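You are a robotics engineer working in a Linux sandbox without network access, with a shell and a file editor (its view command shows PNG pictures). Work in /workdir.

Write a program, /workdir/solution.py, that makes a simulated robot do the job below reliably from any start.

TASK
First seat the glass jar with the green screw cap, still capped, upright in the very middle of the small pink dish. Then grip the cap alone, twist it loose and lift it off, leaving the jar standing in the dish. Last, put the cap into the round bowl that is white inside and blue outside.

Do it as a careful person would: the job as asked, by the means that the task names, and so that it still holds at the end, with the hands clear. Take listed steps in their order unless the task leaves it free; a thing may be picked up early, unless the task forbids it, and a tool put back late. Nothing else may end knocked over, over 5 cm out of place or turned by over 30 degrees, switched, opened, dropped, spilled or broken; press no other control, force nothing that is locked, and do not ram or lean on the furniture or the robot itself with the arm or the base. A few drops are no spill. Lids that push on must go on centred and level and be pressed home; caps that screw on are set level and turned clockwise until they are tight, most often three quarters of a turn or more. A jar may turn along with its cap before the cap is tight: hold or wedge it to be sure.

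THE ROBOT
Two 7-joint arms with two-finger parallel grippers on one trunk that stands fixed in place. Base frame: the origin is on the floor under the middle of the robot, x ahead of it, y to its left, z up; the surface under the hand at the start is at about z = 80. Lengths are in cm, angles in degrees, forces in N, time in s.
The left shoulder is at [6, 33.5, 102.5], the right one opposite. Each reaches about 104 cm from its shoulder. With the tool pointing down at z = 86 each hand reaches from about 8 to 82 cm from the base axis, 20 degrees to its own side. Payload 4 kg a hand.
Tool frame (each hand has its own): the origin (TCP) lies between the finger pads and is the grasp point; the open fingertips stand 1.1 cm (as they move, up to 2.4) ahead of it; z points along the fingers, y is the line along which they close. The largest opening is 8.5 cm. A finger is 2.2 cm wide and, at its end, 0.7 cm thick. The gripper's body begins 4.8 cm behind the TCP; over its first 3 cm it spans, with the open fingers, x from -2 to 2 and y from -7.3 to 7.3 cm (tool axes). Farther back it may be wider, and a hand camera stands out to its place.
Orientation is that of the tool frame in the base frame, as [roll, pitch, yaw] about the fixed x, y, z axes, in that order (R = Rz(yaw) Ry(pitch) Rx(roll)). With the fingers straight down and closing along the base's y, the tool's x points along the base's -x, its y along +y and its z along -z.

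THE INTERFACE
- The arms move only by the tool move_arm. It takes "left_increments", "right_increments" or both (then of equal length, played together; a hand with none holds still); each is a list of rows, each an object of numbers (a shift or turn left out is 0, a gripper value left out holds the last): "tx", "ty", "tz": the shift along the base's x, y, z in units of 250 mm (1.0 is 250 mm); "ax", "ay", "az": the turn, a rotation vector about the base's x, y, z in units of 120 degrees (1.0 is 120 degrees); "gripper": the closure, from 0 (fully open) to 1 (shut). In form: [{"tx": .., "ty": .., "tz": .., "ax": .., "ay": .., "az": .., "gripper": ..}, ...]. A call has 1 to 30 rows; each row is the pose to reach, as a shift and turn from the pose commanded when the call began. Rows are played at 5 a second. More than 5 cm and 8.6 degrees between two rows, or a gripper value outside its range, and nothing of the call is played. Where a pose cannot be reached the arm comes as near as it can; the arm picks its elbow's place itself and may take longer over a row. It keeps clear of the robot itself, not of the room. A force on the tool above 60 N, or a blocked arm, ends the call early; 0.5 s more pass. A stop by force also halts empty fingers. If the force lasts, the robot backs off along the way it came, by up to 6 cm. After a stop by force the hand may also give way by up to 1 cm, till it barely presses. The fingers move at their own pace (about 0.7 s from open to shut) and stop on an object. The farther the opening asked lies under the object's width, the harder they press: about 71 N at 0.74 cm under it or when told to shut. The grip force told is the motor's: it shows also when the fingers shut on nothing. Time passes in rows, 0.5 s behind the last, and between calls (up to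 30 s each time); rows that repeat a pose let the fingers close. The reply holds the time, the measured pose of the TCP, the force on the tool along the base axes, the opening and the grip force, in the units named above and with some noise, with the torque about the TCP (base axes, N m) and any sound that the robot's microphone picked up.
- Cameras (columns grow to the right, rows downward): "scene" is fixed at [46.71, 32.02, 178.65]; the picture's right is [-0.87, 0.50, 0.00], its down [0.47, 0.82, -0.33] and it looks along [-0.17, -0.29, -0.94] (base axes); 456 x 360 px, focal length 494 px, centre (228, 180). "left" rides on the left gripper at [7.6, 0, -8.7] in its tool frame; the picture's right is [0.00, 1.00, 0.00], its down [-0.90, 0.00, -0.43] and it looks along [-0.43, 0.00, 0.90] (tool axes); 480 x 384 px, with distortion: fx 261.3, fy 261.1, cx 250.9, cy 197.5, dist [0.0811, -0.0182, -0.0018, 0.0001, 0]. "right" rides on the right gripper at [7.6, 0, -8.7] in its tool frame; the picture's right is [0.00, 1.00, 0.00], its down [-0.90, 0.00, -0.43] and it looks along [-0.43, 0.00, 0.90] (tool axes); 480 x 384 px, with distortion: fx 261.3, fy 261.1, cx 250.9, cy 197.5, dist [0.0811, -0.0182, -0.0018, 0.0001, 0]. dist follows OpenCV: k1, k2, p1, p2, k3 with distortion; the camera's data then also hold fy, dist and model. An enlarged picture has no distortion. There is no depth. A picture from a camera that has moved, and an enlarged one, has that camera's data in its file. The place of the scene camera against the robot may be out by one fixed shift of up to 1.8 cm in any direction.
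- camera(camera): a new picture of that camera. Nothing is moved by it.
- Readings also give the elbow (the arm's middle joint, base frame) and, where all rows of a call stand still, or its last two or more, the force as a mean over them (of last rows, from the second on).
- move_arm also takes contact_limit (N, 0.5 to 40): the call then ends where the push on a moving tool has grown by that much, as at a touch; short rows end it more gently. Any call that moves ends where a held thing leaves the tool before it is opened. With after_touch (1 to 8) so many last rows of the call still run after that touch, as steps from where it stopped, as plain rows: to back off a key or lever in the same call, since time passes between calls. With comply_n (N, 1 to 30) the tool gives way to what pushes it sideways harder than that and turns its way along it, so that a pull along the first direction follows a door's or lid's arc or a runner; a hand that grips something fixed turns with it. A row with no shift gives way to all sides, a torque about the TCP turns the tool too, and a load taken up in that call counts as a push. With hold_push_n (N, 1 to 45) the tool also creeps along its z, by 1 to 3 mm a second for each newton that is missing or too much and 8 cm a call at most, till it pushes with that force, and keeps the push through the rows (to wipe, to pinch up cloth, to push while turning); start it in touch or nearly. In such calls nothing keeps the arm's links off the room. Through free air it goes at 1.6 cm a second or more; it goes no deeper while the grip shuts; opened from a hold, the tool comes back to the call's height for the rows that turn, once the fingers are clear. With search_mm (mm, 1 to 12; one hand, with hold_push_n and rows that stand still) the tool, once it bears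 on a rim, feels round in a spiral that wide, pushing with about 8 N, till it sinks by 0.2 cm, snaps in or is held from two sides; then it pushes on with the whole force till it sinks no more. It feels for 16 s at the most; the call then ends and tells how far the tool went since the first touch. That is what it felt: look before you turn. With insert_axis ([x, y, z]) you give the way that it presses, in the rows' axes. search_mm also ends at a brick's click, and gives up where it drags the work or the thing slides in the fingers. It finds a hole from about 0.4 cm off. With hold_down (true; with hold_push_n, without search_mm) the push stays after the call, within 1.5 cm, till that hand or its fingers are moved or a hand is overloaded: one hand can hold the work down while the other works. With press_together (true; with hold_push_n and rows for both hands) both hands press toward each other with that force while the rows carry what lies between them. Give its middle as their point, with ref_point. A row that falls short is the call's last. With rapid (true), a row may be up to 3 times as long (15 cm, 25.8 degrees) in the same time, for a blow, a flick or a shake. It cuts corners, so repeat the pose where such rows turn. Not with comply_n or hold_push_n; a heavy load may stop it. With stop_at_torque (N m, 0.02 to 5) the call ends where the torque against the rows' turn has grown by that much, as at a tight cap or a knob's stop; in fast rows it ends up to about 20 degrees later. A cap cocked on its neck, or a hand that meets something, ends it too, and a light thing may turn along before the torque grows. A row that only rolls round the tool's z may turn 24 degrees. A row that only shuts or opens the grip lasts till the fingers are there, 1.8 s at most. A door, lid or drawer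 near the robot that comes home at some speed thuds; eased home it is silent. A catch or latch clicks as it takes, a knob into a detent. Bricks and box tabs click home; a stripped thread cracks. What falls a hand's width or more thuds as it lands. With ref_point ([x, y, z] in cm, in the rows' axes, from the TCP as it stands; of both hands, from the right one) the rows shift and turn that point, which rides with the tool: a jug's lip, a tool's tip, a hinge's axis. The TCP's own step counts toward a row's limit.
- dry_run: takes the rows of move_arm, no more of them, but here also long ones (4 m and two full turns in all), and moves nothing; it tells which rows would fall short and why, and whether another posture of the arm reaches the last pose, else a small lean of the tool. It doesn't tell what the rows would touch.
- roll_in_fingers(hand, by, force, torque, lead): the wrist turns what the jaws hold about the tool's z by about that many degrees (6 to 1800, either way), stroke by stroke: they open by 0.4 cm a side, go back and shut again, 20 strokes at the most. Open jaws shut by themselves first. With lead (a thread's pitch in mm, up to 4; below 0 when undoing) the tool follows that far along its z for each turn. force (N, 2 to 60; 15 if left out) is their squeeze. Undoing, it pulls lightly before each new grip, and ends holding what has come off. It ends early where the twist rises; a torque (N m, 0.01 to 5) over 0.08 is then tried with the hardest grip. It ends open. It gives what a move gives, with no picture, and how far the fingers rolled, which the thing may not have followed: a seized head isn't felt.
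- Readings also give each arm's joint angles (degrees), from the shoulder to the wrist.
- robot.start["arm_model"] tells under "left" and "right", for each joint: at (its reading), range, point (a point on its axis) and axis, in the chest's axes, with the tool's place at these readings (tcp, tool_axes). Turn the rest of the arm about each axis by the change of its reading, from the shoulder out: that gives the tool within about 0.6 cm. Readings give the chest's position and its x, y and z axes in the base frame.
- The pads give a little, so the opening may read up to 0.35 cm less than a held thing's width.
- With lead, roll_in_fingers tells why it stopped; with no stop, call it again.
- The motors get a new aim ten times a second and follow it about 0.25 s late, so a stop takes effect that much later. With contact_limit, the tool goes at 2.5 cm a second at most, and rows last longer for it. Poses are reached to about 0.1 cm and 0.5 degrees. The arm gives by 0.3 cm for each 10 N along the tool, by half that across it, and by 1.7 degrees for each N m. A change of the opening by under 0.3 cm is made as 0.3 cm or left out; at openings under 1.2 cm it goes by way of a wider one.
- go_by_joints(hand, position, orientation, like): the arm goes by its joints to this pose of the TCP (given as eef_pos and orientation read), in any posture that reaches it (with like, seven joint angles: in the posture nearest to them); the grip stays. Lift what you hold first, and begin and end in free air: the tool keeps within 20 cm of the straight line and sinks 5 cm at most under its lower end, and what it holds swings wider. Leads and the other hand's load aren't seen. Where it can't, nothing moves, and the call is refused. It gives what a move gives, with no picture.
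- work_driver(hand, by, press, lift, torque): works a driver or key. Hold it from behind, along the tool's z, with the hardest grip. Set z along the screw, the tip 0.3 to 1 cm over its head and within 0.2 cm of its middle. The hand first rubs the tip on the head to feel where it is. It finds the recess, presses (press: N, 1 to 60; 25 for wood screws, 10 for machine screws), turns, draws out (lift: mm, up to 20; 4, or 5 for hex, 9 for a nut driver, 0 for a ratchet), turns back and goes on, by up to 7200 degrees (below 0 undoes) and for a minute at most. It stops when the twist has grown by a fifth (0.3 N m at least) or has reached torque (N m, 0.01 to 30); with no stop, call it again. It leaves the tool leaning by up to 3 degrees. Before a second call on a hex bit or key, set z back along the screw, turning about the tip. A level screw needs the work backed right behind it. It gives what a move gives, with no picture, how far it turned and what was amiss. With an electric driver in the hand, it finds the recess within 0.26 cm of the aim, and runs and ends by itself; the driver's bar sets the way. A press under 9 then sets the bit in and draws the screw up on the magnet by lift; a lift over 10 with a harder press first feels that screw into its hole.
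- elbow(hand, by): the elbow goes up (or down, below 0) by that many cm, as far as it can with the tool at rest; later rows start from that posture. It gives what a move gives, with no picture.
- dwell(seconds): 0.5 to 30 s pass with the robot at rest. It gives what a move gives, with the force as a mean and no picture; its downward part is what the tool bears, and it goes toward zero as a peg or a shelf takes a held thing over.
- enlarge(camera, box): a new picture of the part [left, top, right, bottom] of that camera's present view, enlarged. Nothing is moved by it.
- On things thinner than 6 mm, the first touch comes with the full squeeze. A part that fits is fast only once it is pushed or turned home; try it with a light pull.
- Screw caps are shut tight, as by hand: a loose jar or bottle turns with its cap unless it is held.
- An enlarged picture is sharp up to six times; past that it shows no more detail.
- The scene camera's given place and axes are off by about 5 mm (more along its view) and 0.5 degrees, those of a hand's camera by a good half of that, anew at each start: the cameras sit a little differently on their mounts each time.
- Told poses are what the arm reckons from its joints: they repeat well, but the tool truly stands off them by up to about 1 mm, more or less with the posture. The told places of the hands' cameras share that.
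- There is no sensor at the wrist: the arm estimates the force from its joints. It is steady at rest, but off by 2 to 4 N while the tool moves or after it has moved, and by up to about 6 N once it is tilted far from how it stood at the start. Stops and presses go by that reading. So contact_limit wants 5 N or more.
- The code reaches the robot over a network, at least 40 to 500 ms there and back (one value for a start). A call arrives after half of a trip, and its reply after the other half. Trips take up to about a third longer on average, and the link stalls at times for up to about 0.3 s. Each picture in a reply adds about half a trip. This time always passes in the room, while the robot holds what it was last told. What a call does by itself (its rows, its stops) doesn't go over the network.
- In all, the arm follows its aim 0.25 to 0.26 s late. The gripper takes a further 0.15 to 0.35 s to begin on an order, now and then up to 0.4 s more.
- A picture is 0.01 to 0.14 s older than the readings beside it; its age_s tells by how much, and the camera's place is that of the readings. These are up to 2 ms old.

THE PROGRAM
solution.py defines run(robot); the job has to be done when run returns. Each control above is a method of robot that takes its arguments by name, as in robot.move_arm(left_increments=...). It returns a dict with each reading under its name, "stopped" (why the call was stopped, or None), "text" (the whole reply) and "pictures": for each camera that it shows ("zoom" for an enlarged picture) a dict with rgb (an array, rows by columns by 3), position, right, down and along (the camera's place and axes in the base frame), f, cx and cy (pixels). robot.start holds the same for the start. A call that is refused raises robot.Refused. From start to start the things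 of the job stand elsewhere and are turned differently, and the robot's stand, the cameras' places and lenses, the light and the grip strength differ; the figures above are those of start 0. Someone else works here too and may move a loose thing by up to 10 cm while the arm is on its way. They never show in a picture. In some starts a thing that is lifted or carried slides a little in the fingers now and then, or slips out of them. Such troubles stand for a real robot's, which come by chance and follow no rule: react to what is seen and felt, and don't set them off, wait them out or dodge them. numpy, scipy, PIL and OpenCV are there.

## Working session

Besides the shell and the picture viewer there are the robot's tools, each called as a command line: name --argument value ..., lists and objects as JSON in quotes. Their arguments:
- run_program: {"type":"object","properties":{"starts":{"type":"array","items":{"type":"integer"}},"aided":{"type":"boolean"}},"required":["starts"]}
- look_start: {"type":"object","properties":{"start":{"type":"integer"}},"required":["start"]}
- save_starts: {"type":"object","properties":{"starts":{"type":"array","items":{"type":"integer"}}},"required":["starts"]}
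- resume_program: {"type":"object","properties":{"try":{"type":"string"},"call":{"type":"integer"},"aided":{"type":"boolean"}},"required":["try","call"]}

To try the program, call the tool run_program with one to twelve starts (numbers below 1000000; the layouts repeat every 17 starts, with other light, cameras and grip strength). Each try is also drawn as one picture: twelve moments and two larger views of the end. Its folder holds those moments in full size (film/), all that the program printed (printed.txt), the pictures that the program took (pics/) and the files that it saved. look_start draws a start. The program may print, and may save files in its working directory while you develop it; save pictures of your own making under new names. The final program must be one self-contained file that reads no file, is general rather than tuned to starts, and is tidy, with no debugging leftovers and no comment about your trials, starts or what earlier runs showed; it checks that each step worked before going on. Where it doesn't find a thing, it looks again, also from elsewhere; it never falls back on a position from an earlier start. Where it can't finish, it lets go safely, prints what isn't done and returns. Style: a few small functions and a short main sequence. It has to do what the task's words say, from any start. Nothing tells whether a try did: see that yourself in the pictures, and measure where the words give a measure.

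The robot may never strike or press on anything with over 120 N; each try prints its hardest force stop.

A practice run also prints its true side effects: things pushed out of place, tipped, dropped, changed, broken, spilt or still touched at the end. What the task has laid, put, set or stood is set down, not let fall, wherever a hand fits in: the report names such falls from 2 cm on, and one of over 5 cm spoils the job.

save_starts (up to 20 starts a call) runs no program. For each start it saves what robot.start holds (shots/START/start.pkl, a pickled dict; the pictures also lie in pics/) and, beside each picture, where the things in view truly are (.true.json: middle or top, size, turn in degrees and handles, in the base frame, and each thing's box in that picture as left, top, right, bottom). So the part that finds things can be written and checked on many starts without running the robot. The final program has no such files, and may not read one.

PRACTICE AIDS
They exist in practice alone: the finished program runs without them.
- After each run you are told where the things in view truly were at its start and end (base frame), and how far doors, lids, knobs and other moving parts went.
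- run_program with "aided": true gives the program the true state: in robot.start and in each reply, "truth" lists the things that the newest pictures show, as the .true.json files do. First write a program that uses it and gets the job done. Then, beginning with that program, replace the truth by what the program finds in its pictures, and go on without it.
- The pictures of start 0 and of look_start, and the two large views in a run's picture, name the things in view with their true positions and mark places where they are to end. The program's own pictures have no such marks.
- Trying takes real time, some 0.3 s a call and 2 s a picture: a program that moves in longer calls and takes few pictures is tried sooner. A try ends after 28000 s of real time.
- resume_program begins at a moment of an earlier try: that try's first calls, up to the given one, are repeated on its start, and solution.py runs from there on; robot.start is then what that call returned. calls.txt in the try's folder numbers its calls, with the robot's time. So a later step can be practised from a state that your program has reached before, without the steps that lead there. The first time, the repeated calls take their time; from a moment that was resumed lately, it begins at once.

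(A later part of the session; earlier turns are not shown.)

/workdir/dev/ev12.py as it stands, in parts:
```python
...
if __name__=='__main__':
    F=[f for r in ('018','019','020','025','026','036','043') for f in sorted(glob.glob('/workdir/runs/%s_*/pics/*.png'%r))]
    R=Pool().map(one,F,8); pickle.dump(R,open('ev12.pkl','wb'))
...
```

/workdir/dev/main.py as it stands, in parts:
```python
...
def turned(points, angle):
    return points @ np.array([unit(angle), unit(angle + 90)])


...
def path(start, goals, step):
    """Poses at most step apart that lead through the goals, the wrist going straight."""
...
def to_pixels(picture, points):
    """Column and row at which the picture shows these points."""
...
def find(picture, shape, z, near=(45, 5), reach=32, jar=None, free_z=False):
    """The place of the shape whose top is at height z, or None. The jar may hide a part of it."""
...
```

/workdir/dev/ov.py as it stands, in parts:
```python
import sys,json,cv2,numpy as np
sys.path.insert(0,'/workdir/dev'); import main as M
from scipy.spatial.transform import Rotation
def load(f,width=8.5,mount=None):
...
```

```bash
cd /workdir && cat > dev/final_check.py <<'EOF'
import sys,glob; sys.path.insert(0,'/workdir/dev')
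from ov import *
np.set_printoptions(precision=2,suppress=True)
tiles=[]
for run in sorted(glob.glob('/workdir/runs/051_start*')):
    fs=sorted(glob.glob(run+'/pics/*.png'))
    f=fs[-1]; p=load(f)
    m=M.find(p,M.MOUTH,M.MOUTH_RING,p['tcp'],12)
    jar=None if m is None else np.r_[m[:2],M.SEATED_TOP]
    d=M.find(p,M.DISH,M.DISH_RIM,p['tcp'],12,jar=jar)
    off=None if m is None or d is None else M.turned(m[:2]-d[:2],-d[3])
    print(run[-4:],f[-14:],'mouth',None if m is None else m[:2],'dish',d,'offset (long, short axis)',off)
    im=p['rgb'][...,::-1].copy()
    c=M.to_pixels(p,np.array([[*p['tcp'][:2],85.]]))[0].astype(int)
    x0=int(np.clip(c[0]-110,0,260)); y0=int(np.clip(c[1]-110,0,164))
    t=cv2.resize(im[y0:y0+220,x0:x0+220],(330,330)); cv2.putText(t,run[-4:],(5,20),0,0.7,(0,255,255),2); tiles.append(t)
cv2.imwrite('/workdir/dev/final_tiles.png',np.vstack([np.hstack(tiles[:5]),np.hstack(tiles[5:])]))
EOF
python3 dev/final_check.py
```

```text
3011 s/140_left.png mouth [44.63 21.62] dish [ 44.31  21.65  81.8  162.9 ] offset (long, short axis) [-0.32 -0.06]
3012 /145_right.png mouth [25.96 22.08] dish [25.87 22.   81.8   7.06] offset (long, short axis) [0.1  0.07]
3013 s/141_left.png mouth [49.45 14.28] dish [ 49.36  14.37  81.8  105.2 ] offset (long, short axis) [-0.11 -0.06]
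3014 s/145_left.png mouth [52.76 18.44] dish [52.87 18.57 81.8  86.52] offset (long, short axis) [-0.14  0.1 ]
3015 s/141_left.png mouth [64.7  27.24] dish [64.6  27.23 81.8  36.5 ] offset (long, short axis) [ 0.09 -0.06]
3016 /142_right.png mouth [38.6  16.39] dish [ 38.49  16.52  81.8  132.91] offset (long, short axis) [-0.17  0.01]
3017 /146_right.png mouth [39.68 14.45] dish [39.43 14.5  81.8  30.6 ] offset (long, short axis) [ 0.2  -0.17]
3018 s/142_left.png mouth [56.66 21.2 ] dish [56.61 21.24 81.8  89.64] offset (long, short axis) [-0.04 -0.04]
3019 /147_right.png mouth [32.96 20.89] dish [32.64 20.8  81.8  85.57] offset (long, short axis) [ 0.12 -0.32]
3020 /140_right.png mouth [44.5  19.26] dish [ 44.1   19.41  81.8  169.55] offset (long, short axis) [-0.42  0.07]
```

View /workdir/dev/final_tiles.png

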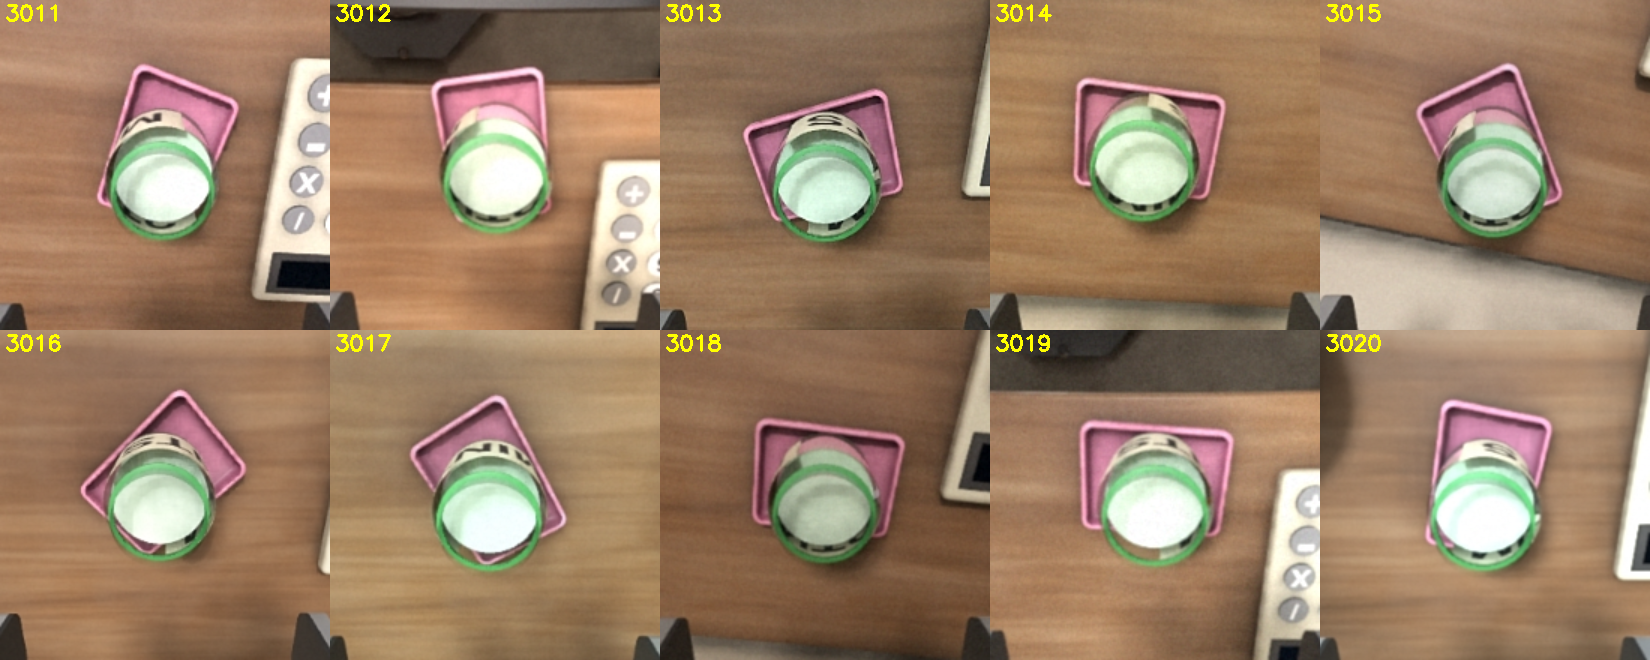

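```bash
cd /workdir && sed -n 30,50p runs/051_start3018/calls.txt; python3 - <<'EOF'
import cv2,numpy as np
r='/workdir/runs/051_start3018/'
a=[cv2.resize(cv2.imread(r+'pics/%s_left.png'%k),(720,576)) for k in ('053','062')]
cv2.imwrite('/workdir/dev/a.png',np.hstack(a))
EOF
```

```text
30 59.1 s camera
31 60.7 s move_arm
32 63.7 s move_arm
33 63.8 s camera
34 64.6 s move_arm
35 67.6 s move_arm
36 67.7 s camera
37 69.6 s move_arm
38 71.0 s move_arm
39 75.6 s move_arm
40 77.0 s move_arm
41 78.2 s move_arm
42 78.2 s camera
43 79.5 s move_arm
44 81.1 s move_arm
45 82.1 s move_arm
46 84.3 s move_arm
47 85.7 s move_arm
48 86.9 s move_arm
49 87.0 s camera
50 91.8 s move_arm
```

View /workdir/dev/a.png

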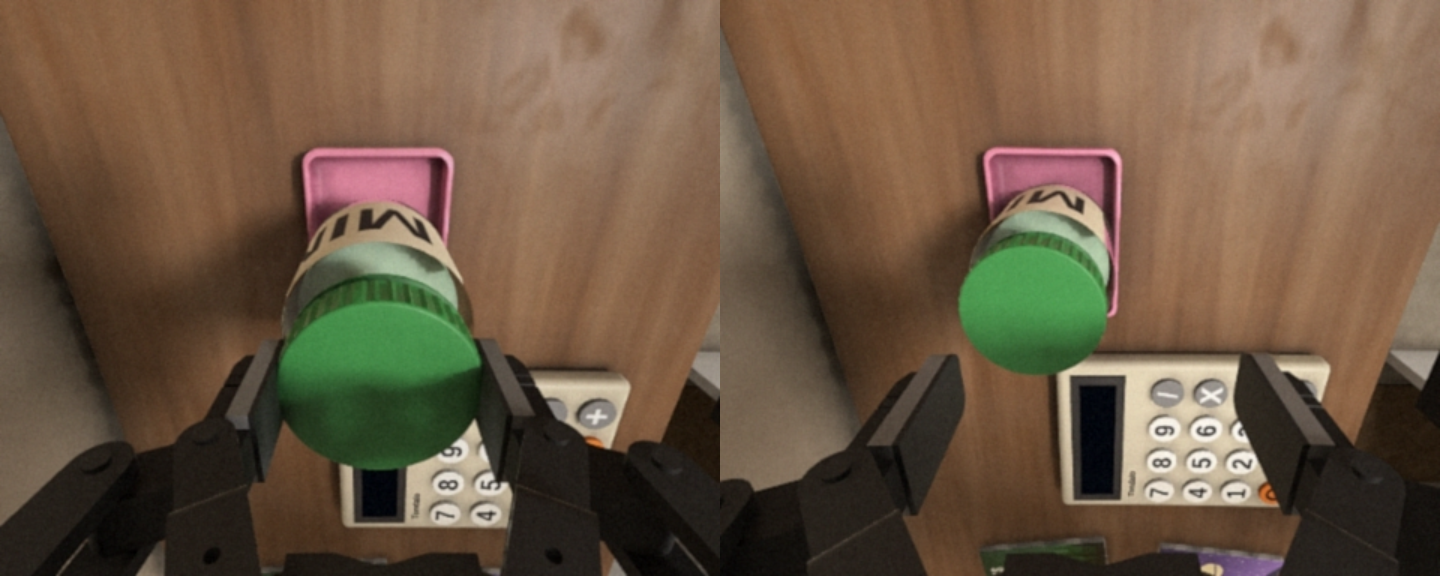

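```bash
cd /workdir && cat dev/build.sh; ls dev; cat > solution.py <<'EOF'
import numpy as np
def show(tag, r):
    tr = r.get("truth")
    print(tag, "t", r.get("t"), "pos", r.get("left_eef_pos"), "w", r.get("left_width"), "F", r.get("left_force"), "T", r.get("left_torque"), r.get("stopped"))
    if tr:
        items = tr if isinstance(tr, list) else tr.get("things", tr)
        for t in (items if isinstance(items, list) else [items]):
            s = str(t)
            if any(k in s for k in ("jar", "dish", "lid", "soap")):
                print("    ", s[:200])
def run(robot):
    show("start", robot.start)
    print(robot.start.get("text"))
    show("cam", robot.camera(camera="left"))
    r = robot.move_arm(left_increments=[{"gripper": 0}]); show("open", r); print(r["text"])
    show("cam", robot.camera(camera="left"))
    for k in range(3):
        show("dwell", robot.dwell(seconds=0.5))
        show("cam", robot.camera(camera="left"))
    r = robot.move_arm(left_increments=[{"tz": 0.07 * k} for k in (1, 2, 3)]); show("up", r)
    show("cam", robot.camera(camera="left"))
EOF
```

```text
#!/bin/bash
cd /workdir
if [ "$1" = clean ]; then cp dev/main.py solution.py; else cat dev/main.py dev/hooks.py ${1:+dev/$1.py} > solution.py; fi
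python3 -m py_compile solution.py; wc -l solution.py
a.png
b.png
build.sh
cam.py
chk.py
clear.py
ev.py
ev10.py
ev11.py
ev12.pkl
ev12.py
ev2.py
ev3.py
ev4.py
ev5.py
ev6.py
ev7.py
ev8.py
ev9.pkl
ev9.py
final_check.py
final_tiles.png
flip.py
hooks.py
k2.py
kin.py
lib.py
main.py
main_v1.py
main_v2.py
main_v3.py
main_v4.py
mkresume.py
moved.py
ortho.py
ov.py
pic.py
scene0.png
scene1.png
scene2.png
seq.py
sheet.py
solution_026.py
solution_036.py
solution_046.py
solution_051.py
st.py
stage1.py
stage2.py
stage3.py
stage4.py
stage5.py
stage6.py
stage7.py
stage8.py
stage9.py
sum.py
tab.py
tb.py
tb2.py
truth.py
tv.py
vision.py
```

resume_program --try "051_start3018" --call 46 --aided true

```text
start 3018: the program ran to its end; ended at 91 s after 11 calls; force stops 0; side effects: none; picture: runs/052_start3018/film.png
truly, at the start (base frame, cm): mint jar middle [49.5, 2.2, 85.4], turned -27.0 degrees; jewellery dish top [54.1, 21.3, 80.3], turned -90.0 degrees; lid middle [49.5, 2.2, 90.4], turned -27.0 degrees; cereal bowl top [45.4, -15.4, 80.8], turned -173.0 degrees; cereal bowl middle [45.4, -15.4, 83.4], turned -173.0 degrees; arcade game left button middle [43.5, -32.0, 88.2], slid to -0.0 (shut 0.0, open 0.3); arcade game right button middle [43.5, -36.5, 88.2], slid to -0.0 (shut 0.0, open 0.3); calculator plus key middle [39.1, 32.9, 82.4], slid to -0.0 (shut 0.0, open 0.2); calculator minus key middle [42.3, 32.9, 82.4], slid to -0.0 (shut 0.0, open 0.2); calculator times key middle [45.5, 32.9, 82.4], slid to -0.0 (shut 0.0, open 0.2); arcade game middle [52.5, -42.0, 101.3], turned -90.0 degrees; calculator equals key middle [39.1, 36.3, 82.4], slid to -0.0 (shut 0.0, open 0.2); calculator three key middle [42.3, 36.3, 82.4], slid to -0.0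 (shut 0.0, open 0.2); calculator divide key middle [48.7, 32.9, 82.4], slid to -0.0 (shut 0.0, open 0.2); calculator six key middle [45.5, 36.3, 82.4], slid to -0.0 (shut 0.0, open 0.2); calculator nine key middle [48.7, 36.3, 82.4], slid to -0.0 (shut 0.0, open 0.2)
truly, at the end (base frame, cm): mint jar middle [56.8, 21.7, 85.8], turned 65.0 degrees; lid middle [56.8, 21.7, 90.8], turned 65.0 degrees; cereal bowl top [45.4, -15.4, 80.8], turned -173.0 degrees; jewellery dish middle [56.8, 21.5, 80.9], turned -89.0 degrees; calculator divide key middle [48.7, 32.9, 82.4], slid to -0.0 (shut 0.0, open 0.2); calculator times key middle [45.5, 32.9, 82.4], slid to -0.0 (shut 0.0, open 0.2); calculator nine key middle [48.7, 36.3, 82.4], slid to -0.0 (shut 0.0, open 0.2); calculator minus key middle [42.3, 32.9, 82.4], slid to -0.0 (shut 0.0, open 0.2); calculator six key middle [45.5, 36.3, 82.4], slid to -0.0 (shut 0.0, open 0.2); calculator plus key middle [39.1, 32.9, 82.4], slid to -0.0 (shut 0.0, open 0.2); calculator middle [47.0, 38.0, 81.1], turned -90.0 degrees; calculator three key middle [42.3, 36.3, 82.4], slid to -0.0 (shut 0.0, open 0.2); calculator eight key middle [48.7, 39.7, 82.4], slid to -0.0 (shut 0.0, open 0.2); calculator five key middle [45.5, 39.7, 82.4], slid to -0.0 (shut 0.0, open 0.2); calculator two key middle [42.3, 39.7, 82.4], slid to -0.0 (shut 0.0, open 0.2); calculator seven key middle [48.7, 43.1, 82.4], slid to -0.0 (shut 0.0, open 0.2)
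truly, parts that move: arcade game left button slides from 0 (shut) to 3 (open) mm: -0 at the start, -0 to -0 on the way, -0 at the end; arcade game right button slides from 0 (shut) to 3 (open) mm: -0 at the start, -0 to -0 on the way, -0 at the end; calculator plus key slides from 0 (shut) to 2 (open) mm: -0 at the start, -0 to -0 on the way, -0 at the end; calculator minus key slides from 0 (shut) to 2 (open) mm: -0 at the start, -0 to -0 on the way, -0 at the end; calculator times key slides from 0 (shut) to 2 (open) mm: -0 at the start, -0 to -0 on the way, -0 at the end; calculator equals key slides from 0 (shut) to 2 (open) mm: -0 at the start, -0 to -0 on the way, -0 at the end; calculator three key slides from 0 (shut) to 2 (open) mm: -0 at the start, -0 to -0 on the way, -0 at the end; calculator divide key slides from 0 (shut) to 2 (open) mm: -0 at the start, -0 to -0 on the way, -0 at the end
82.4], 'handles': [[48.7, 43.1, 82.6]], 'moves': 'slides', 'axis': [0.0, 0.0, -1.0], 'now': -0.0, 'shut_open': [0.0, 0.2]}
cam t None pos None w None F None T None None
     {'name': 'mint jar', 'centre': [56.8, 21.7, 85.8], 'size': [7.2, 7.2, 10.8], 'yaw': 65.0, 'tilt': 0, 'foot_top_z': [80.4, 91.2]}
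     {'name': 'jewellery dish', 'top': [56.8, 21.5, 80.3], 'size': [10.1, 7.1], 'yaw': -89.0}
     {'name': 'lid', 'centre': [56.8, 21.7, 90.8], 'size': [6.1, 6.1, 1.5], 'yaw': 65.0, 'tilt': 0, 'foot_top_z': [90.0, 91.5]}
     {'name': 'jewellery dish', 'centre': [56.8, 21.5, 80.9], 'size': [11.0, 8.0, 1.8], 'yaw': -89.0, 'tilt': 0, 'foot_top_z': [80.0, 81.8]}
     {'name': 'calculator divide key', 'centre': [48.7, 32.9, 82.4], 'handles': [[48.7, 32.9, 82.6]], 'moves': 'slides', 'axis': [0.0, 0.0, -1.0], 'now': -0.0, 'shut_open': [0.0, 0.2]}
     {'name': 'calculator times key', 'centre': [45.5, 32.9, 82.4], 'handles': [[45.5, 32.9, 82.6]], 'moves': 'slides', 'axis': [0.0, 0.0, -1.0], 'now': -0.0, 'shut_open': [0.0, 0.2]}
     {'name': 'calculator nine key', 'centre': [48.7, 36.3, 82.4], 'handles': [[48.7, 36.3, 82.6]], 'moves': 'slides', 'axis': [0.0, 0.0, -1.0], 'now': -0.0, 'shut_open': [0.0, 0.2]}
     {'name': 'calculator six key', 'centre': [45.5, 36.3, 82.4], 'handles': [[45.5, 36.3, 82.6]], 'moves': 'slides', 'axis': [0.0, 0.0, -1.0], 'now': -0.0, 'shut_open': [0.0, 0.2]}
     {'name': 'calculator plus key', 'centre': [39.1, 32.9, 82.4], 'handles': [[39.1, 32.9, 82.6]], 'moves': 'slides', 'axis': [0.0, 0.0, -1.0], 'now': -0.0, 'shut_open': [0.0, 0.2]}
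     {'name': 'calculator three key', 'centre': [42.3, 36.3, 82.4], 'handles': [[42.3, 36.3, 82.6]], 'moves': 'slides', 'axis': [0.0, 0.0, -1.0], 'now': -0.0, 'shut_open': [0.0, 0.2]}
     {'name': 'calculator eight key', 'centre': [48.7, 39.7, 82.4], 'handles': [[48.7, 39.7, 82.6]], 'moves': 'slides', 'axis': [0.0, 0.0, -1.0], 'now': -0.0, 'shut_open': [0.0, 0.2]}
     {'name': 'calculator five key', 'centre': [45.5, 39.7, 82.4], 'handles': [[45.5, 39.7, 82.6]], 'moves': 'slides', 'axis': [0.0, 0.0, -1.0], 'now': -0.0, 'shut_open': [0.0, 0.2]}
     {'name': 'calculator two key', 'centre': [42.3, 39.7, 82.4], 'handles': [[42.3, 39.7, 82.6]], 'moves': 'slides', 'axis': [0.0, 0.0, -1.0], 'now': -0.0, 'shut_open': [0.0, 0.2]}
     {'name': 'calculator seven key', 'centre': [48.7, 43.1, 82.4], 'handles': [[48.7, 43.1, 82.6]], 'moves': 'slides', 'axis': [0.0, 0.0, -1.0], 'now': -0.0, 'shut_open': [0.0, 0.2]}
```

```bash
cd /workdir && grep -v calculator runs/052_start3018/printed.txt | cut -c1-330; ls runs/052_start3018/pics
```

```text
start t 84.3 pos [54.04, 21.24, 91.82] w 6.0 F [-0.2, 0.0, -1.3] T [0.05, 0.01, 0.12] stopped in row 8 (left hand): the force on the tool changed by as much as was asked; the commanded pose now lies on the row's line, as far along as the tool got
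     {'name': 'mint jar', 'centre': [54.0, 21.3, 85.8], 'size': [7.2, 7.2, 10.8], 'yaw': 63.0, 'tilt': 0, 'foot_top_z': [80.4, 91.2]}
     {'name': 'jewellery dish', 'top': [54.1, 21.3, 80.3], 'size': [10.1, 7.1], 'yaw': -90.0}
     {'name': 'lid', 'centre': [54.0, 21.3, 90.8], 'size': [6.1, 6.1, 1.5], 'yaw': 63.0, 'tilt': 0, 'foot_top_z': [90.0, 91.6]}
     {'name': 'jewellery dish', 'centre': [54.1, 21.3, 80.9], 'size': [11.0, 8.0, 1.8], 'yaw': -90.0, 'tilt': 0, 'foot_top_z': [80.0, 81.8]}
t: 84.3
left_eef_pos: [54.04, 21.24, 91.82]
left_orientation: [180.0, -0.1, -89.9]
left_force: [-0.2, 0.0, -1.3]
left_torque: [0.05, 0.01, 0.12]
left_width: 6.0
left_grip_force: 54.4
left_joint angles: [13.7, 31.7, 0.3, 87.9, -0.4, 60.4, 76.6]
left_elbow: [27.59, 28.29, 138.3]
right_eef_pos: [25.6, -37.63, 115.98]
right_orientation: [179.8, -0.2, -12.1]
right_force: [1.8, -0.9, 0.6]
right_torque: [0.09, 0.06, -0.19]
right_width: 8.52
right_grip_force: 0.0
right_joint angles: [28.0, -18.9, 25.1, 99.0, 8.2, 98.0, -15.1]
right_elbow: [-5.5, -39.81, 142.41]
left joints allow a turn about the tool's z of: [150.0, -300.0]
chest position: [-0.01, 0.0, 102.45]
chest axes: [[1.0, 0.0, 0.0], [0.0, 1.0, 0.0], [0.0, 0.0, 1.0]]
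stopped in row 8 (left hand): the force on the tool changed by as much as was asked; the commanded pose now lies on the row's line, as far along as the tool got
cam t None pos None w None F None T None None
     {'name': 'mint jar', 'centre': [54.0, 21.3, 85.8], 'size': [7.2, 7.2, 10.8], 'yaw': 63.0, 'tilt': 0, 'foot_top_z': [80.4, 91.2]}
     {'name': 'jewellery dish', 'top': [54.1, 21.3, 80.3], 'size': [10.1, 7.1], 'yaw': -90.0}
     {'name': 'lid', 'centre': [54.0, 21.3, 90.8], 'size': [6.1, 6.1, 1.5], 'yaw': 63.0, 'tilt': 0, 'foot_top_z': [90.0, 91.6]}
     {'name': 'jewellery dish', 'centre': [54.1, 21.3, 80.9], 'size': [11.0, 8.0, 1.8], 'yaw': -90.0, 'tilt': 0, 'foot_top_z': [80.0, 81.8]}
     {'name': 'arcade game right button', 'centre': [43.5, -36.5, 88.2], 'handles': [[43.5, -36.5, 88.6]], 'moves': 'slides', 'axis': [0.0, 0.0, -1.0], 'now': -0.0, 'shut_open': [0.0, 0.3]}
     {'name': 'arcade game left button', 'centre': [43.5, -32.0, 88.2], 'handles': [[43.5, -32.0, 88.6]], 'moves': 'slides', 'axis': [0.0, 0.0, -1.0], 'now': -0.0, 'shut_open': [0.0, 0.3]}
open t 85.6 pos [54.09, 21.23, 91.86] w 8.52 F [0.4, -0.9, 1.0] T [0.17, -0.03, 0.05] None
     {'name': 'mint jar', 'centre': [56.0, 21.3, 86.1], 'size': [7.2, 7.2, 10.8], 'yaw': 65.0, 'tilt': 9, 'foot_top_z': [80.0, 92.2]}
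     {'name': 'jewellery dish', 'top': [56.6, 21.4, 80.3], 'size': [10.1, 7.1], 'yaw': -89.0}
     {'name': 'lid', 'centre': [55.3, 21.2, 91.1], 'size': [6.1, 6.1, 1.5], 'yaw': 65.0, 'tilt': 9, 'foot_top_z': [89.7, 92.5]}
     {'name': 'jewellery dish', 'centre': [56.6, 21.4, 80.9], 'size': [11.0, 8.0, 1.8], 'yaw': -89.0, 'tilt': 0, 'foot_top_z': [80.0, 81.8]}
     {'name': 'arcade game right button', 'centre': [43.5, -36.5, 88.2], 'handles': [[43.5, -36.5, 88.6]], 'moves': 'slides', 'axis': [0.0, 0.0, -1.0], 'now': -0.0, 'shut_open': [0.0, 0.3]}
     {'name': 'arcade game left button', 'centre': [43.5, -32.0, 88.2], 'handles': [[43.5, -32.0, 88.6]], 'moves': 'slides', 'axis': [0.0, 0.0, -1.0], 'now': -0.0, 'shut_open': [0.0, 0.3]}
t: 85.6
left_eef_pos: [54.09, 21.23, 91.86]
left_orientation: [180.0, -0.1, -89.9]
left_force: [0.4, -0.9, 1.0]
left_mean force: [-0.2, -0.35, -0.26]
left_torque: [0.17, -0.03, 0.05]
left_width: 8.52
left_grip_force: 0.4
left_joint angles: [13.7, 31.7, 0.3, 87.8, -0.4, 60.5, 76.7]
left_elbow: [27.59, 28.29, 138.3]
right_eef_pos: [25.6, -37.63, 115.98]
right_orientation: [179.8, -0.2, -12.1]
right_force: [1.8, -1.0, 0.4]
right_mean force: [1.81, -0.88, 0.61]
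right_torque: [0.11, 0.08, -0.18]
right_width: 8.52
right_grip_force: 0.1
right_joint angles: [28.0, -18.9, 25.1, 99.0, 8.2, 98.0, -15.1]
right_elbow: [-5.5, -39.81, 142.41]
left joints allow a turn about the tool's z of: [150.0, -300.0]
chest position: [-0.01, 0.0, 102.45]
chest axes: [[1.0, 0.0, 0.0], [0.0, 1.0, 0.0], [0.0, 0.0, 1.0]]
cam t None pos None w None F None T None None
     {'name': 'mint jar', 'centre': [56.0, 21.3, 86.1], 'size': [7.2, 7.2, 10.8], 'yaw': 65.0, 'tilt': 9, 'foot_top_z': [80.0, 92.2]}
     {'name': 'jewellery dish', 'top': [56.6, 21.4, 80.3], 'size': [10.1, 7.1], 'yaw': -89.0}
     {'name': 'lid', 'centre': [55.2, 21.2, 91.1], 'size': [6.1, 6.1, 1.5], 'yaw': 65.0, 'tilt': 9, 'foot_top_z': [89.7, 92.5]}
     {'name': 'jewellery dish', 'centre': [56.6, 21.4, 80.9], 'size': [11.0, 8.0, 1.8], 'yaw': -89.0, 'tilt': 0, 'foot_top_z': [80.0, 81.8]}
dwell t 86.8 pos [54.07, 21.23, 91.86] w 8.52 F [0.4, -0.9, 1.4] T [0.16, -0.06, 0.04] None
     {'name': 'mint jar', 'centre': [56.0, 21.4, 86.1], 'size': [7.2, 7.2, 10.8], 'yaw': 65.0, 'tilt': 9, 'foot_top_z': [80.0, 92.2]}
     {'name': 'jewellery dish', 'top': [56.6, 21.4, 80.3], 'size': [10.1, 7.1], 'yaw': -89.0}
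     {'name': 'lid', 'centre': [55.2, 21.2, 91.1], 'size': [6.1, 6.1, 1.5], 'yaw': 65.0, 'tilt': 9, 'foot_top_z': [89.7, 92.5]}
     {'name': 'jewellery dish', 'centre': [56.6, 21.4, 80.9], 'size': [11.0, 8.0, 1.8], 'yaw': -89.0, 'tilt': 0, 'foot_top_z': [80.0, 81.8]}
cam t None pos None w None F None T None None
     {'name': 'mint jar', 'centre': [56.0, 21.4, 86.1], 'size': [7.2, 7.2, 10.8], 'yaw': 65.0, 'tilt': 9, 'foot_top_z': [80.0, 92.2]}
     {'name': 'jewellery dish', 'top': [56.6, 21.4, 80.3], 'size': [10.1, 7.1], 'yaw': -89.0}
     {'name': 'lid', 'centre': [55.2, 21.2, 91.1], 'size': [6.1, 6.1, 1.5], 'yaw': 65.0, 'tilt': 9, 'foot_top_z': [89.7, 92.5]}
     {'name': 'jewellery dish', 'centre': [56.6, 21.4, 80.9], 'size': [11.0, 8.0, 1.8], 'yaw': -89.0, 'tilt': 0, 'foot_top_z': [80.0, 81.8]}
dwell t 88.1 pos [54.06, 21.23, 91.85] w 8.52 F [0.5, -0.9, 1.3] T [0.16, -0.05, 0.05] None
     {'name': 'mint jar', 'centre': [56.0, 21.4, 86.1], 'size': [7.2, 7.2, 10.8], 'yaw': 65.0, 'tilt': 9, 'foot_top_z': [80.0, 92.2]}
     {'name': 'jewellery dish', 'top': [56.6, 21.4, 80.3], 'size': [10.1, 7.1], 'yaw': -89.0}
     {'name': 'lid', 'centre': [55.2, 21.2, 91.1], 'size': [6.1, 6.1, 1.5], 'yaw': 65.0, 'tilt': 9, 'foot_top_z': [89.7, 92.5]}
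     {'name': 'jewellery dish', 'centre': [56.6, 21.4, 80.9], 'size': [11.0, 8.0, 1.8], 'yaw': -89.0, 'tilt': 0, 'foot_top_z': [80.0, 81.8]}
cam t None pos None w None F None T None None
     {'name': 'mint jar', 'centre': [56.0, 21.4, 86.1], 'size': [7.2, 7.2, 10.8], 'yaw': 65.0, 'tilt': 9, 'foot_top_z': [80.0, 92.2]}
     {'name': 'jewellery dish', 'top': [56.6, 21.4, 80.3], 'size': [10.1, 7.1], 'yaw': -89.0}
     {'name': 'lid', 'centre': [55.2, 21.2, 91.1], 'size': [6.1, 6.1, 1.5], 'yaw': 65.0, 'tilt': 9, 'foot_top_z': [89.7, 92.5]}
     {'name': 'jewellery dish', 'centre': [56.6, 21.4, 80.9], 'size': [11.0, 8.0, 1.8], 'yaw': -89.0, 'tilt': 0, 'foot_top_z': [80.0, 81.8]}
dwell t 89.3 pos [54.06, 21.23, 91.84] w 8.52 F [0.4, -0.9, 1.3] T [0.18, -0.05, 0.05] None
     {'name': 'mint jar', 'centre': [56.0, 21.4, 86.1], 'size': [7.2, 7.2, 10.8], 'yaw': 65.0, 'tilt': 9, 'foot_top_z': [80.0, 92.2]}
     {'name': 'jewellery dish', 'top': [56.6, 21.4, 80.3], 'size': [10.1, 7.1], 'yaw': -89.0}
     {'name': 'lid', 'centre': [55.2, 21.2, 91.1], 'size': [6.1, 6.1, 1.5], 'yaw': 65.0, 'tilt': 9, 'foot_top_z': [89.7, 92.5]}
     {'name': 'jewellery dish', 'centre': [56.6, 21.4, 80.9], 'size': [11.0, 8.0, 1.8], 'yaw': -89.0, 'tilt': 0, 'foot_top_z': [80.0, 81.8]}
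cam t None pos None w None F None T None None
     {'name': 'mint jar', 'centre': [56.0, 21.4, 86.1], 'size': [7.2, 7.2, 10.8], 'yaw': 65.0, 'tilt': 9, 'foot_top_z': [80.0, 92.2]}
     {'name': 'jewellery dish', 'top': [56.6, 21.4, 80.3], 'size': [10.1, 7.1], 'yaw': -89.0}
     {'name': 'lid', 'centre': [55.2, 21.2, 91.1], 'size': [6.1, 6.1, 1.5], 'yaw': 65.0, 'tilt': 9, 'foot_top_z': [89.7, 92.5]}
     {'name': 'jewellery dish', 'centre': [56.6, 21.4, 80.9], 'size': [11.0, 8.0, 1.8], 'yaw': -89.0, 'tilt': 0, 'foot_top_z': [80.0, 81.8]}
up t 90.6 pos [54.04, 21.25, 97.1] w 8.52 F [0.4, -1.0, -0.3] T [0.25, 0.01, 0.01] None
     {'name': 'mint jar', 'centre': [56.8, 21.7, 85.8], 'size': [7.2, 7.2, 10.8], 'yaw': 65.0, 'tilt': 0, 'foot_top_z': [80.4, 91.2]}
     {'name': 'jewellery dish', 'top': [56.8, 21.5, 80.3], 'size': [10.1, 7.1], 'yaw': -89.0}
     {'name': 'lid', 'centre': [56.8, 21.7, 90.8], 'size': [6.1, 6.1, 1.5], 'yaw': 65.0, 'tilt': 0, 'foot_top_z': [90.0, 91.5]}
     {'name': 'jewellery dish', 'centre': [56.8, 21.5, 80.9], 'size': [11.0, 8.0, 1.8], 'yaw': -89.0, 'tilt': 0, 'foot_top_z': [80.0, 81.8]}
cam t None pos None w None F None T None None
     {'name': 'mint jar', 'centre': [56.8, 21.7, 85.8], 'size': [7.2, 7.2, 10.8], 'yaw': 65.0, 'tilt': 0, 'foot_top_z': [80.4, 91.2]}
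     {'name': 'jewellery dish', 'top': [56.8, 21.5, 80.3], 'size': [10.1, 7.1], 'yaw': -89.0}
     {'name': 'lid', 'centre': [56.8, 21.7, 90.8], 'size': [6.1, 6.1, 1.5], 'yaw': 65.0, 'tilt': 0, 'foot_top_z': [90.0, 91.5]}
     {'name': 'jewellery dish', 'centre': [56.8, 21.5, 80.9], 'size': [11.0, 8.0, 1.8], 'yaw': -89.0, 'tilt': 0, 'foot_top_z': [80.0, 81.8]}
060_left.json
060_left.png
062_left.json
062_left.png
065_left.json
065_left.png
067_left.json
067_left.png
069_left.json
069_left.png
071_left.json
071_left.png
```

```bash
cd /workdir && cat > solution.py <<'EOF'
def show(tag, r):
    print(tag, "t", r.get("t"), "pos", r.get("left_eef_pos"), "w", r.get("left_width"), "g", r.get("left_grip_force"), "F", r.get("left_force"), "T", r.get("left_torque"))
    for t in r.get("truth") or []:
        if t["name"] in ("mint jar", "jewellery dish") and "centre" in t:
            print("    ", t["name"], t["centre"], t["yaw"], t["tilt"])
def run(robot):
    show("start", robot.start)
    for g in (0.33, 0.29, 0.25, 0.2, 0.15, 0.0):
        show("open %.2f" % g, robot.move_arm(left_increments=[{"gripper": g}]))
    show("up", robot.move_arm(left_increments=[{"tz": 0.07 * k} for k in (1, 2, 3)]))
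EOF
```

```text
(no output)
```

resume_program --try "051_start3018" --call 46 --aided true

```text
start 3018: the program ran to its end; ended at 93 s after 7 calls; force stops 0; side effects: none; picture: runs/053_start3018/film.png
truly, at the start (base frame, cm): mint jar middle [49.5, 2.2, 85.4], turned -27.0 degrees; jewellery dish top [54.1, 21.3, 80.3], turned -90.0 degrees; lid middle [49.5, 2.2, 90.4], turned -27.0 degrees; cereal bowl top [45.4, -15.4, 80.8], turned -173.0 degrees; cereal bowl middle [45.4, -15.4, 83.4], turned -173.0 degrees; arcade game left button middle [43.5, -32.0, 88.2], slid to -0.0 (shut 0.0, open 0.3); arcade game right button middle [43.5, -36.5, 88.2], slid to -0.0 (shut 0.0, open 0.3); calculator plus key middle [39.1, 32.9, 82.4], slid to -0.0 (shut 0.0, open 0.2); calculator minus key middle [42.3, 32.9, 82.4], slid to -0.0 (shut 0.0, open 0.2); calculator times key middle [45.5, 32.9, 82.4], slid to -0.0 (shut 0.0, open 0.2); arcade game middle [52.5, -42.0, 101.3], turned -90.0 degrees; calculator equals key middle [39.1, 36.3, 82.4], slid to -0.0 (shut 0.0, open 0.2); calculator three key middle [42.3, 36.3, 82.4], slid to -0.0 (shut 0.0, open 0.2); calculator divide key middle [48.7, 32.9, 82.4], slid to -0.0 (shut 0.0, open 0.2); calculator six key middle [45.5, 36.3, 82.4], slid to -0.0 (shut 0.0, open 0.2); calculator nine key middle [48.7, 36.3, 82.4], slid to -0.0 (shut 0.0, open 0.2)
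truly, at the end (base frame, cm): mint jar middle [54.2, 21.2, 85.8], turned 65.0 degrees; lid middle [54.2, 21.2, 90.8], turned 65.0 degrees; cereal bowl top [45.4, -15.4, 80.8], turned -173.0 degrees; jewellery dish middle [54.3, 21.3, 80.9], turned -90.0 degrees; calculator divide key middle [48.7, 32.9, 82.4], slid to -0.0 (shut 0.0, open 0.2); calculator nine key middle [48.7, 36.3, 82.4], slid to -0.0 (shut 0.0, open 0.2); calculator minus key middle [42.3, 32.9, 82.4], slid to -0.0 (shut 0.0, open 0.2); calculator six key middle [45.5, 36.3, 82.4], slid to -0.0 (shut 0.0, open 0.2); calculator plus key middle [39.1, 32.9, 82.4], slid to -0.0 (shut 0.0, open 0.2); calculator middle [47.0, 38.0, 81.1], turned -90.0 degrees; calculator eight key middle [48.7, 39.7, 82.4], slid to -0.0 (shut 0.0, open 0.2); calculator five key middle [45.5, 39.7, 82.4], slid to -0.0 (shut 0.0, open 0.2); calculator seven key middle [48.7, 43.1, 82.4], slid to -0.0 (shut 0.0, open 0.2); calculator four key middle [45.5, 43.1, 82.4], slid to -0.0 (shut 0.0, open 0.2); arcade game middle [52.5, -42.0, 101.3], turned -90.0 degrees; arcade game switch middle [37.0, -52.0, 83.7], turned to -0.0 degrees (shut 0.0, open 50.0)
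truly, parts that move: arcade game left button slides from 0 (shut) to 3 (open) mm: -0 at the start, -0 to -0 on the way, -0 at the end; arcade game right button slides from 0 (shut) to 3 (open) mm: -0 at the start, -0 to -0 on the way, -0 at the end; calculator plus key slides from 0 (shut) to 2 (open) mm: -0 at the start, -0 to -0 on the way, -0 at the end; calculator minus key slides from 0 (shut) to 2 (open) mm: -0 at the start, -0 to -0 on the way, -0 at the end; calculator times key slides from 0 (shut) to 2 (open) mm: -0 at the start, -0 to -0 on the way, -0 at the end; calculator equals key slides from 0 (shut) to 2 (open) mm: -0 at the start, -0 to -0 on the way, -0 at the end; calculator three key slides from 0 (shut) to 2 (open) mm: -0 at the start, -0 to -0 on the way, -0 at the end; calculator divide key slides from 0 (shut) to 2 (open) mm: -0 at the start, -0 to -0 on the way, -0 at the end
start t 84.3 pos [54.04, 21.24, 91.82] w 6.0 g 54.4 F [-0.2, 0.0, -1.3] T [0.05, 0.01, 0.12]
     mint jar [54.0, 21.3, 85.8] 63.0 0
     jewellery dish [54.1, 21.3, 80.9] -90.0 0
open 0.33 t 85.6 pos [54.04, 21.24, 91.81] w 6.0 g 23.7 F [-0.1, 0.0, -2.0] T [0.05, -0.03, 0.12]
     mint jar [54.0, 21.3, 85.8] 63.0 0
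     jewellery dish [54.1, 21.3, 80.9] -90.0 0
open 0.29 t 87.0 pos [54.11, 21.23, 91.88] w 6.04 g 0.9 F [1.4, 0.4, 0.9] T [0.0, -0.02, 0.11]
     mint jar [54.2, 21.2, 85.9] 65.0 1
     jewellery dish [54.4, 21.3, 80.9] -90.0 0
open 0.25 t 88.5 pos [54.09, 21.23, 91.77] w 6.44 g 0.2 F [-0.4, 1.5, -0.4] T [-0.19, -0.03, 0.06]
     mint jar [54.2, 21.2, 85.8] 65.0 0
     jewellery dish [54.3, 21.3, 80.9] -90.0 0
open 0.20 t 89.7 pos [54.1, 21.23, 91.77] w 6.84 g 0.0 F [-0.5, 1.5, -0.4] T [-0.19, -0.03, 0.07]
     mint jar [54.2, 21.2, 85.8] 65.0 0
     jewellery dish [54.3, 21.3, 80.9] -90.0 0
open 0.15 t 90.7 pos [54.1, 21.23, 91.77] w 7.24 g 0.1 F [-0.5, 1.5, -0.5] T [-0.19, -0.04, 0.07]
     mint jar [54.2, 21.2, 85.8] 65.0 0
     jewellery dish [54.3, 21.3, 80.9] -90.0 0
open 0.00 t 91.8 pos [54.1, 21.23, 91.77] w 8.52 g 0.0 F [-0.5, 1.5, -0.5] T [-0.19, -0.04, 0.06]
     mint jar [54.2, 21.2, 85.8] 65.0 0
     jewellery dish [54.3, 21.3, 80.9] -90.0 0
up t 93.0 pos [54.0, 21.24, 97.09] w 8.52 g 0.1 F [-0.2, 0.6, 1.4] T [-0.02, -0.08, 0.02]
     mint jar [54.2, 21.2, 85.8] 65.0 0
     jewellery dish [54.3, 21.3, 80.9] -90.0 0
```

```bash
cd /workdir && cat runs/053_start3018/printed.txt | cut -c1-250
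```

```text
start t 84.3 pos [54.04, 21.24, 91.82] w 6.0 g 54.4 F [-0.2, 0.0, -1.3] T [0.05, 0.01, 0.12]
     mint jar [54.0, 21.3, 85.8] 63.0 0
     jewellery dish [54.1, 21.3, 80.9] -90.0 0
open 0.33 t 85.6 pos [54.04, 21.24, 91.81] w 6.0 g 23.7 F [-0.1, 0.0, -2.0] T [0.05, -0.03, 0.12]
     mint jar [54.0, 21.3, 85.8] 63.0 0
     jewellery dish [54.1, 21.3, 80.9] -90.0 0
open 0.29 t 87.0 pos [54.11, 21.23, 91.88] w 6.04 g 0.9 F [1.4, 0.4, 0.9] T [0.0, -0.02, 0.11]
     mint jar [54.2, 21.2, 85.9] 65.0 1
     jewellery dish [54.4, 21.3, 80.9] -90.0 0
open 0.25 t 88.5 pos [54.09, 21.23, 91.77] w 6.44 g 0.2 F [-0.4, 1.5, -0.4] T [-0.19, -0.03, 0.06]
     mint jar [54.2, 21.2, 85.8] 65.0 0
     jewellery dish [54.3, 21.3, 80.9] -90.0 0
open 0.20 t 89.7 pos [54.1, 21.23, 91.77] w 6.84 g 0.0 F [-0.5, 1.5, -0.4] T [-0.19, -0.03, 0.07]
     mint jar [54.2, 21.2, 85.8] 65.0 0
     jewellery dish [54.3, 21.3, 80.9] -90.0 0
open 0.15 t 90.7 pos [54.1, 21.23, 91.77] w 7.24 g 0.1 F [-0.5, 1.5, -0.5] T [-0.19, -0.04, 0.07]
     mint jar [54.2, 21.2, 85.8] 65.0 0
     jewellery dish [54.3, 21.3, 80.9] -90.0 0
open 0.00 t 91.8 pos [54.1, 21.23, 91.77] w 8.52 g 0.0 F [-0.5, 1.5, -0.5] T [-0.19, -0.04, 0.06]
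     mint jar [54.2, 21.2, 85.8] 65.0 0
     jewellery dish [54.3, 21.3, 80.9] -90.0 0
up t 93.0 pos [54.0, 21.24, 97.09] w 8.52 g 0.1 F [-0.2, 0.6, 1.4] T [-0.02, -0.08, 0.02]
     mint jar [54.2, 21.2, 85.8] 65.0 0
     jewellery dish [54.3, 21.3, 80.9] -90.0 0
```

```bash
cd /workdir && cat > solution.py <<'EOF'
def show(tag, r, h="right"):
    print(tag, "t", r.get("t"), "pos", r.get(h+"_eef_pos"), r.get(h+"_orientation"), "w", r.get(h+"_width"), "g", r.get(h+"_grip_force"), "F", r.get(h+"_force"), "T", r.get(h+"_torque"))
    for t in r.get("truth") or []:
        if t["name"] in ("mint jar", "jewellery dish") and "centre" in t:
            print("    ", t["name"], t["centre"], t["yaw"], t["tilt"])
def run(robot):
    show("start", robot.start); show("start", robot.start, "left")
    show("cam", robot.camera(camera="right"))
    show("open", robot.move_arm(right_increments=[{"gripper": 0}]))
    show("cam", robot.camera(camera="right"))
EOF
```

```text
(no output)
```

resume_program --try "051_start3014" --call 96 --aided true

```text
start 3014: the program ran to its end; ended at 227 s after 3 calls; force stops 0; side effects: mint jar/cap is still touched; picture: runs/054_start3014/film.png
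truly, at the start (base frame, cm): mint jar middle [47.9, 7.2, 85.4], turned 65.0 degrees; jewellery dish top [53.6, 19.2, 80.3], turned 86.0 degrees; lid middle [47.9, 7.2, 90.4], turned 65.0 degrees; cereal bowl top [36.7, -7.9, 80.8], turned 8.0 degrees; calculator divide key middle [43.7, 37.9, 82.4], slid to -0.0 (shut 0.0, open 0.2); calculator times key middle [40.5, 37.9, 82.4], slid to -0.0 (shut 0.0, open 0.2); jewellery dish middle [53.6, 19.2, 80.9], turned 86.0 degrees; arcade game left button middle [38.5, -27.0, 88.2], slid to -0.0 (shut 0.0, open 0.3); arcade game middle [47.5, -37.0, 101.3], turned -90.0 degrees; calculator minus key middle [37.3, 37.9, 82.4], slid to -0.0 (shut 0.0, open 0.2); calculator nine key middle [43.7, 41.3, 82.4], slid to -0.0 (shut 0.0, open 0.2); calculator six key middle [40.5, 41.3, 82.4], slid to -0.0 (shut 0.0, open 0.2); calculator plus key middle [34.1, 37.9, 82.4], slid to -0.0 (shut 0.0, open 0.2); calculator three key middle [37.3, 41.3, 82.4], slid to -0.0 (shut 0.0, open 0.2); cereal bowl middle [36.7, -7.9, 83.4], turned 8.0 degrees; arcade game right button middle [38.5, -31.5, 88.2], slid to -0.0 (shut 0.0, open 0.3)
truly, at the end (base frame, cm): mint jar middle [54.8, 19.8, 85.8], turned 149.0 degrees; jewellery dish top [54.7, 19.5, 80.3], turned 86.0 degrees; lid middle [53.7, 19.3, 97.1], turned 44.0 degrees; cereal bowl top [36.7, -7.9, 80.8], turned 8.0 degrees; jewellery dish middle [54.7, 19.5, 80.9], turned 86.0 degrees; calculator divide key middle [43.7, 37.9, 82.4], slid to -0.0 (shut 0.0, open 0.2); calculator times key middle [40.5, 37.9, 82.4], slid to -0.0 (shut 0.0, open 0.2); calculator nine key middle [43.7, 41.3, 82.4], slid to -0.0 (shut 0.0, open 0.2); calculator minus key middle [37.3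, 37.9, 82.4], slid to -0.0 (shut 0.0, open 0.2); calculator six key middle [40.5, 41.3, 82.4], slid to -0.0 (shut 0.0, open 0.2); calculator middle [42.0, 43.0, 81.1], turned -90.0 degrees; calculator plus key middle [34.1, 37.9, 82.4], slid to -0.0 (shut 0.0, open 0.2); calculator eight key middle [43.7, 44.7, 82.4], slid to -0.0 (shut 0.0, open 0.2); calculator three key middle [37.3, 41.3, 82.4], slid to -0.0 (shut 0.0, open 0.2); calculator five key middle [40.5, 44.7, 82.4], slid to -0.0 (shut 0.0, open 0.2); calculator equals key middle [34.1, 41.3, 82.4], slid to -0.0 (shut 0.0, open 0.2)
truly, parts that move: calculator divide key slides from 0 (shut) to 2 (open) mm: -0 at the start, -0 to -0 on the way, -0 at the end; calculator times key slides from 0 (shut) to 2 (open) mm: -0 at the start, -0 to -0 on the way, -0 at the end; arcade game left button slides from 0 (shut) to 3 (open) mm: -0 at the start, -0 to -0 on the way, -0 at the end; calculator minus key slides from 0 (shut) to 2 (open) mm: -0 at the start, -0 to -0 on the way, -0 at the end; calculator nine key slides from 0 (shut) to 2 (open) mm: -0 at the start, -0 to -0 on the way, -0 at the end; calculator six key slides from 0 (shut) to 2 (open) mm: -0 at the start, -0 to -0 on the way, -0 at the end; calculator plus key slides from 0 (shut) to 2 (open) mm: -0 at the start, -0 to -0 on the way, -0 at the end; calculator three key slides from 0 (shut) to 2 (open) mm: -0 at the start, -0 to -0 on the way, -0 at the end
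start t 224.0 pos [53.34, 19.04, 85.95] [179.4, -70.1, 44.4] w 6.91 g 59.5 F [-0.3, -1.5, -3.3] T [-0.14, -0.02, 0.06]
     mint jar [53.7, 19.4, 86.8] 149.0 0
     jewellery dish [53.7, 19.2, 80.9] 86.0 0
start t 224.0 pos [53.79, 19.45, 96.17] [179.9, -0.1, -136.0] w 6.01 g 57.4 F [0.6, 0.2, 1.3] T [-0.17, 0.02, -0.03]
     mint jar [53.7, 19.4, 86.8] 149.0 0
     jewellery dish [53.7, 19.2, 80.9] 86.0 0
cam t None pos None None w None g None F None T None
     mint jar [53.7, 19.4, 86.8] 149.0 0
     jewellery dish [53.7, 19.2, 80.9] 86.0 0
open t 226.1 pos [53.34, 19.05, 85.99] [179.4, -70.1, 44.4] w 8.53 g 0.1 F [-1.7, -1.9, -0.4] T [0.0, -0.1, -0.03]
     mint jar [54.8, 19.8, 85.8] 149.0 0
     jewellery dish [54.7, 19.5, 80.9] 86.0 0
cam t None pos None None w None g None F None T None
     mint jar [54.8, 19.8, 85.8] 149.0 0
     jewellery dish [54.7, 19.5, 80.9] 86.0 0
```

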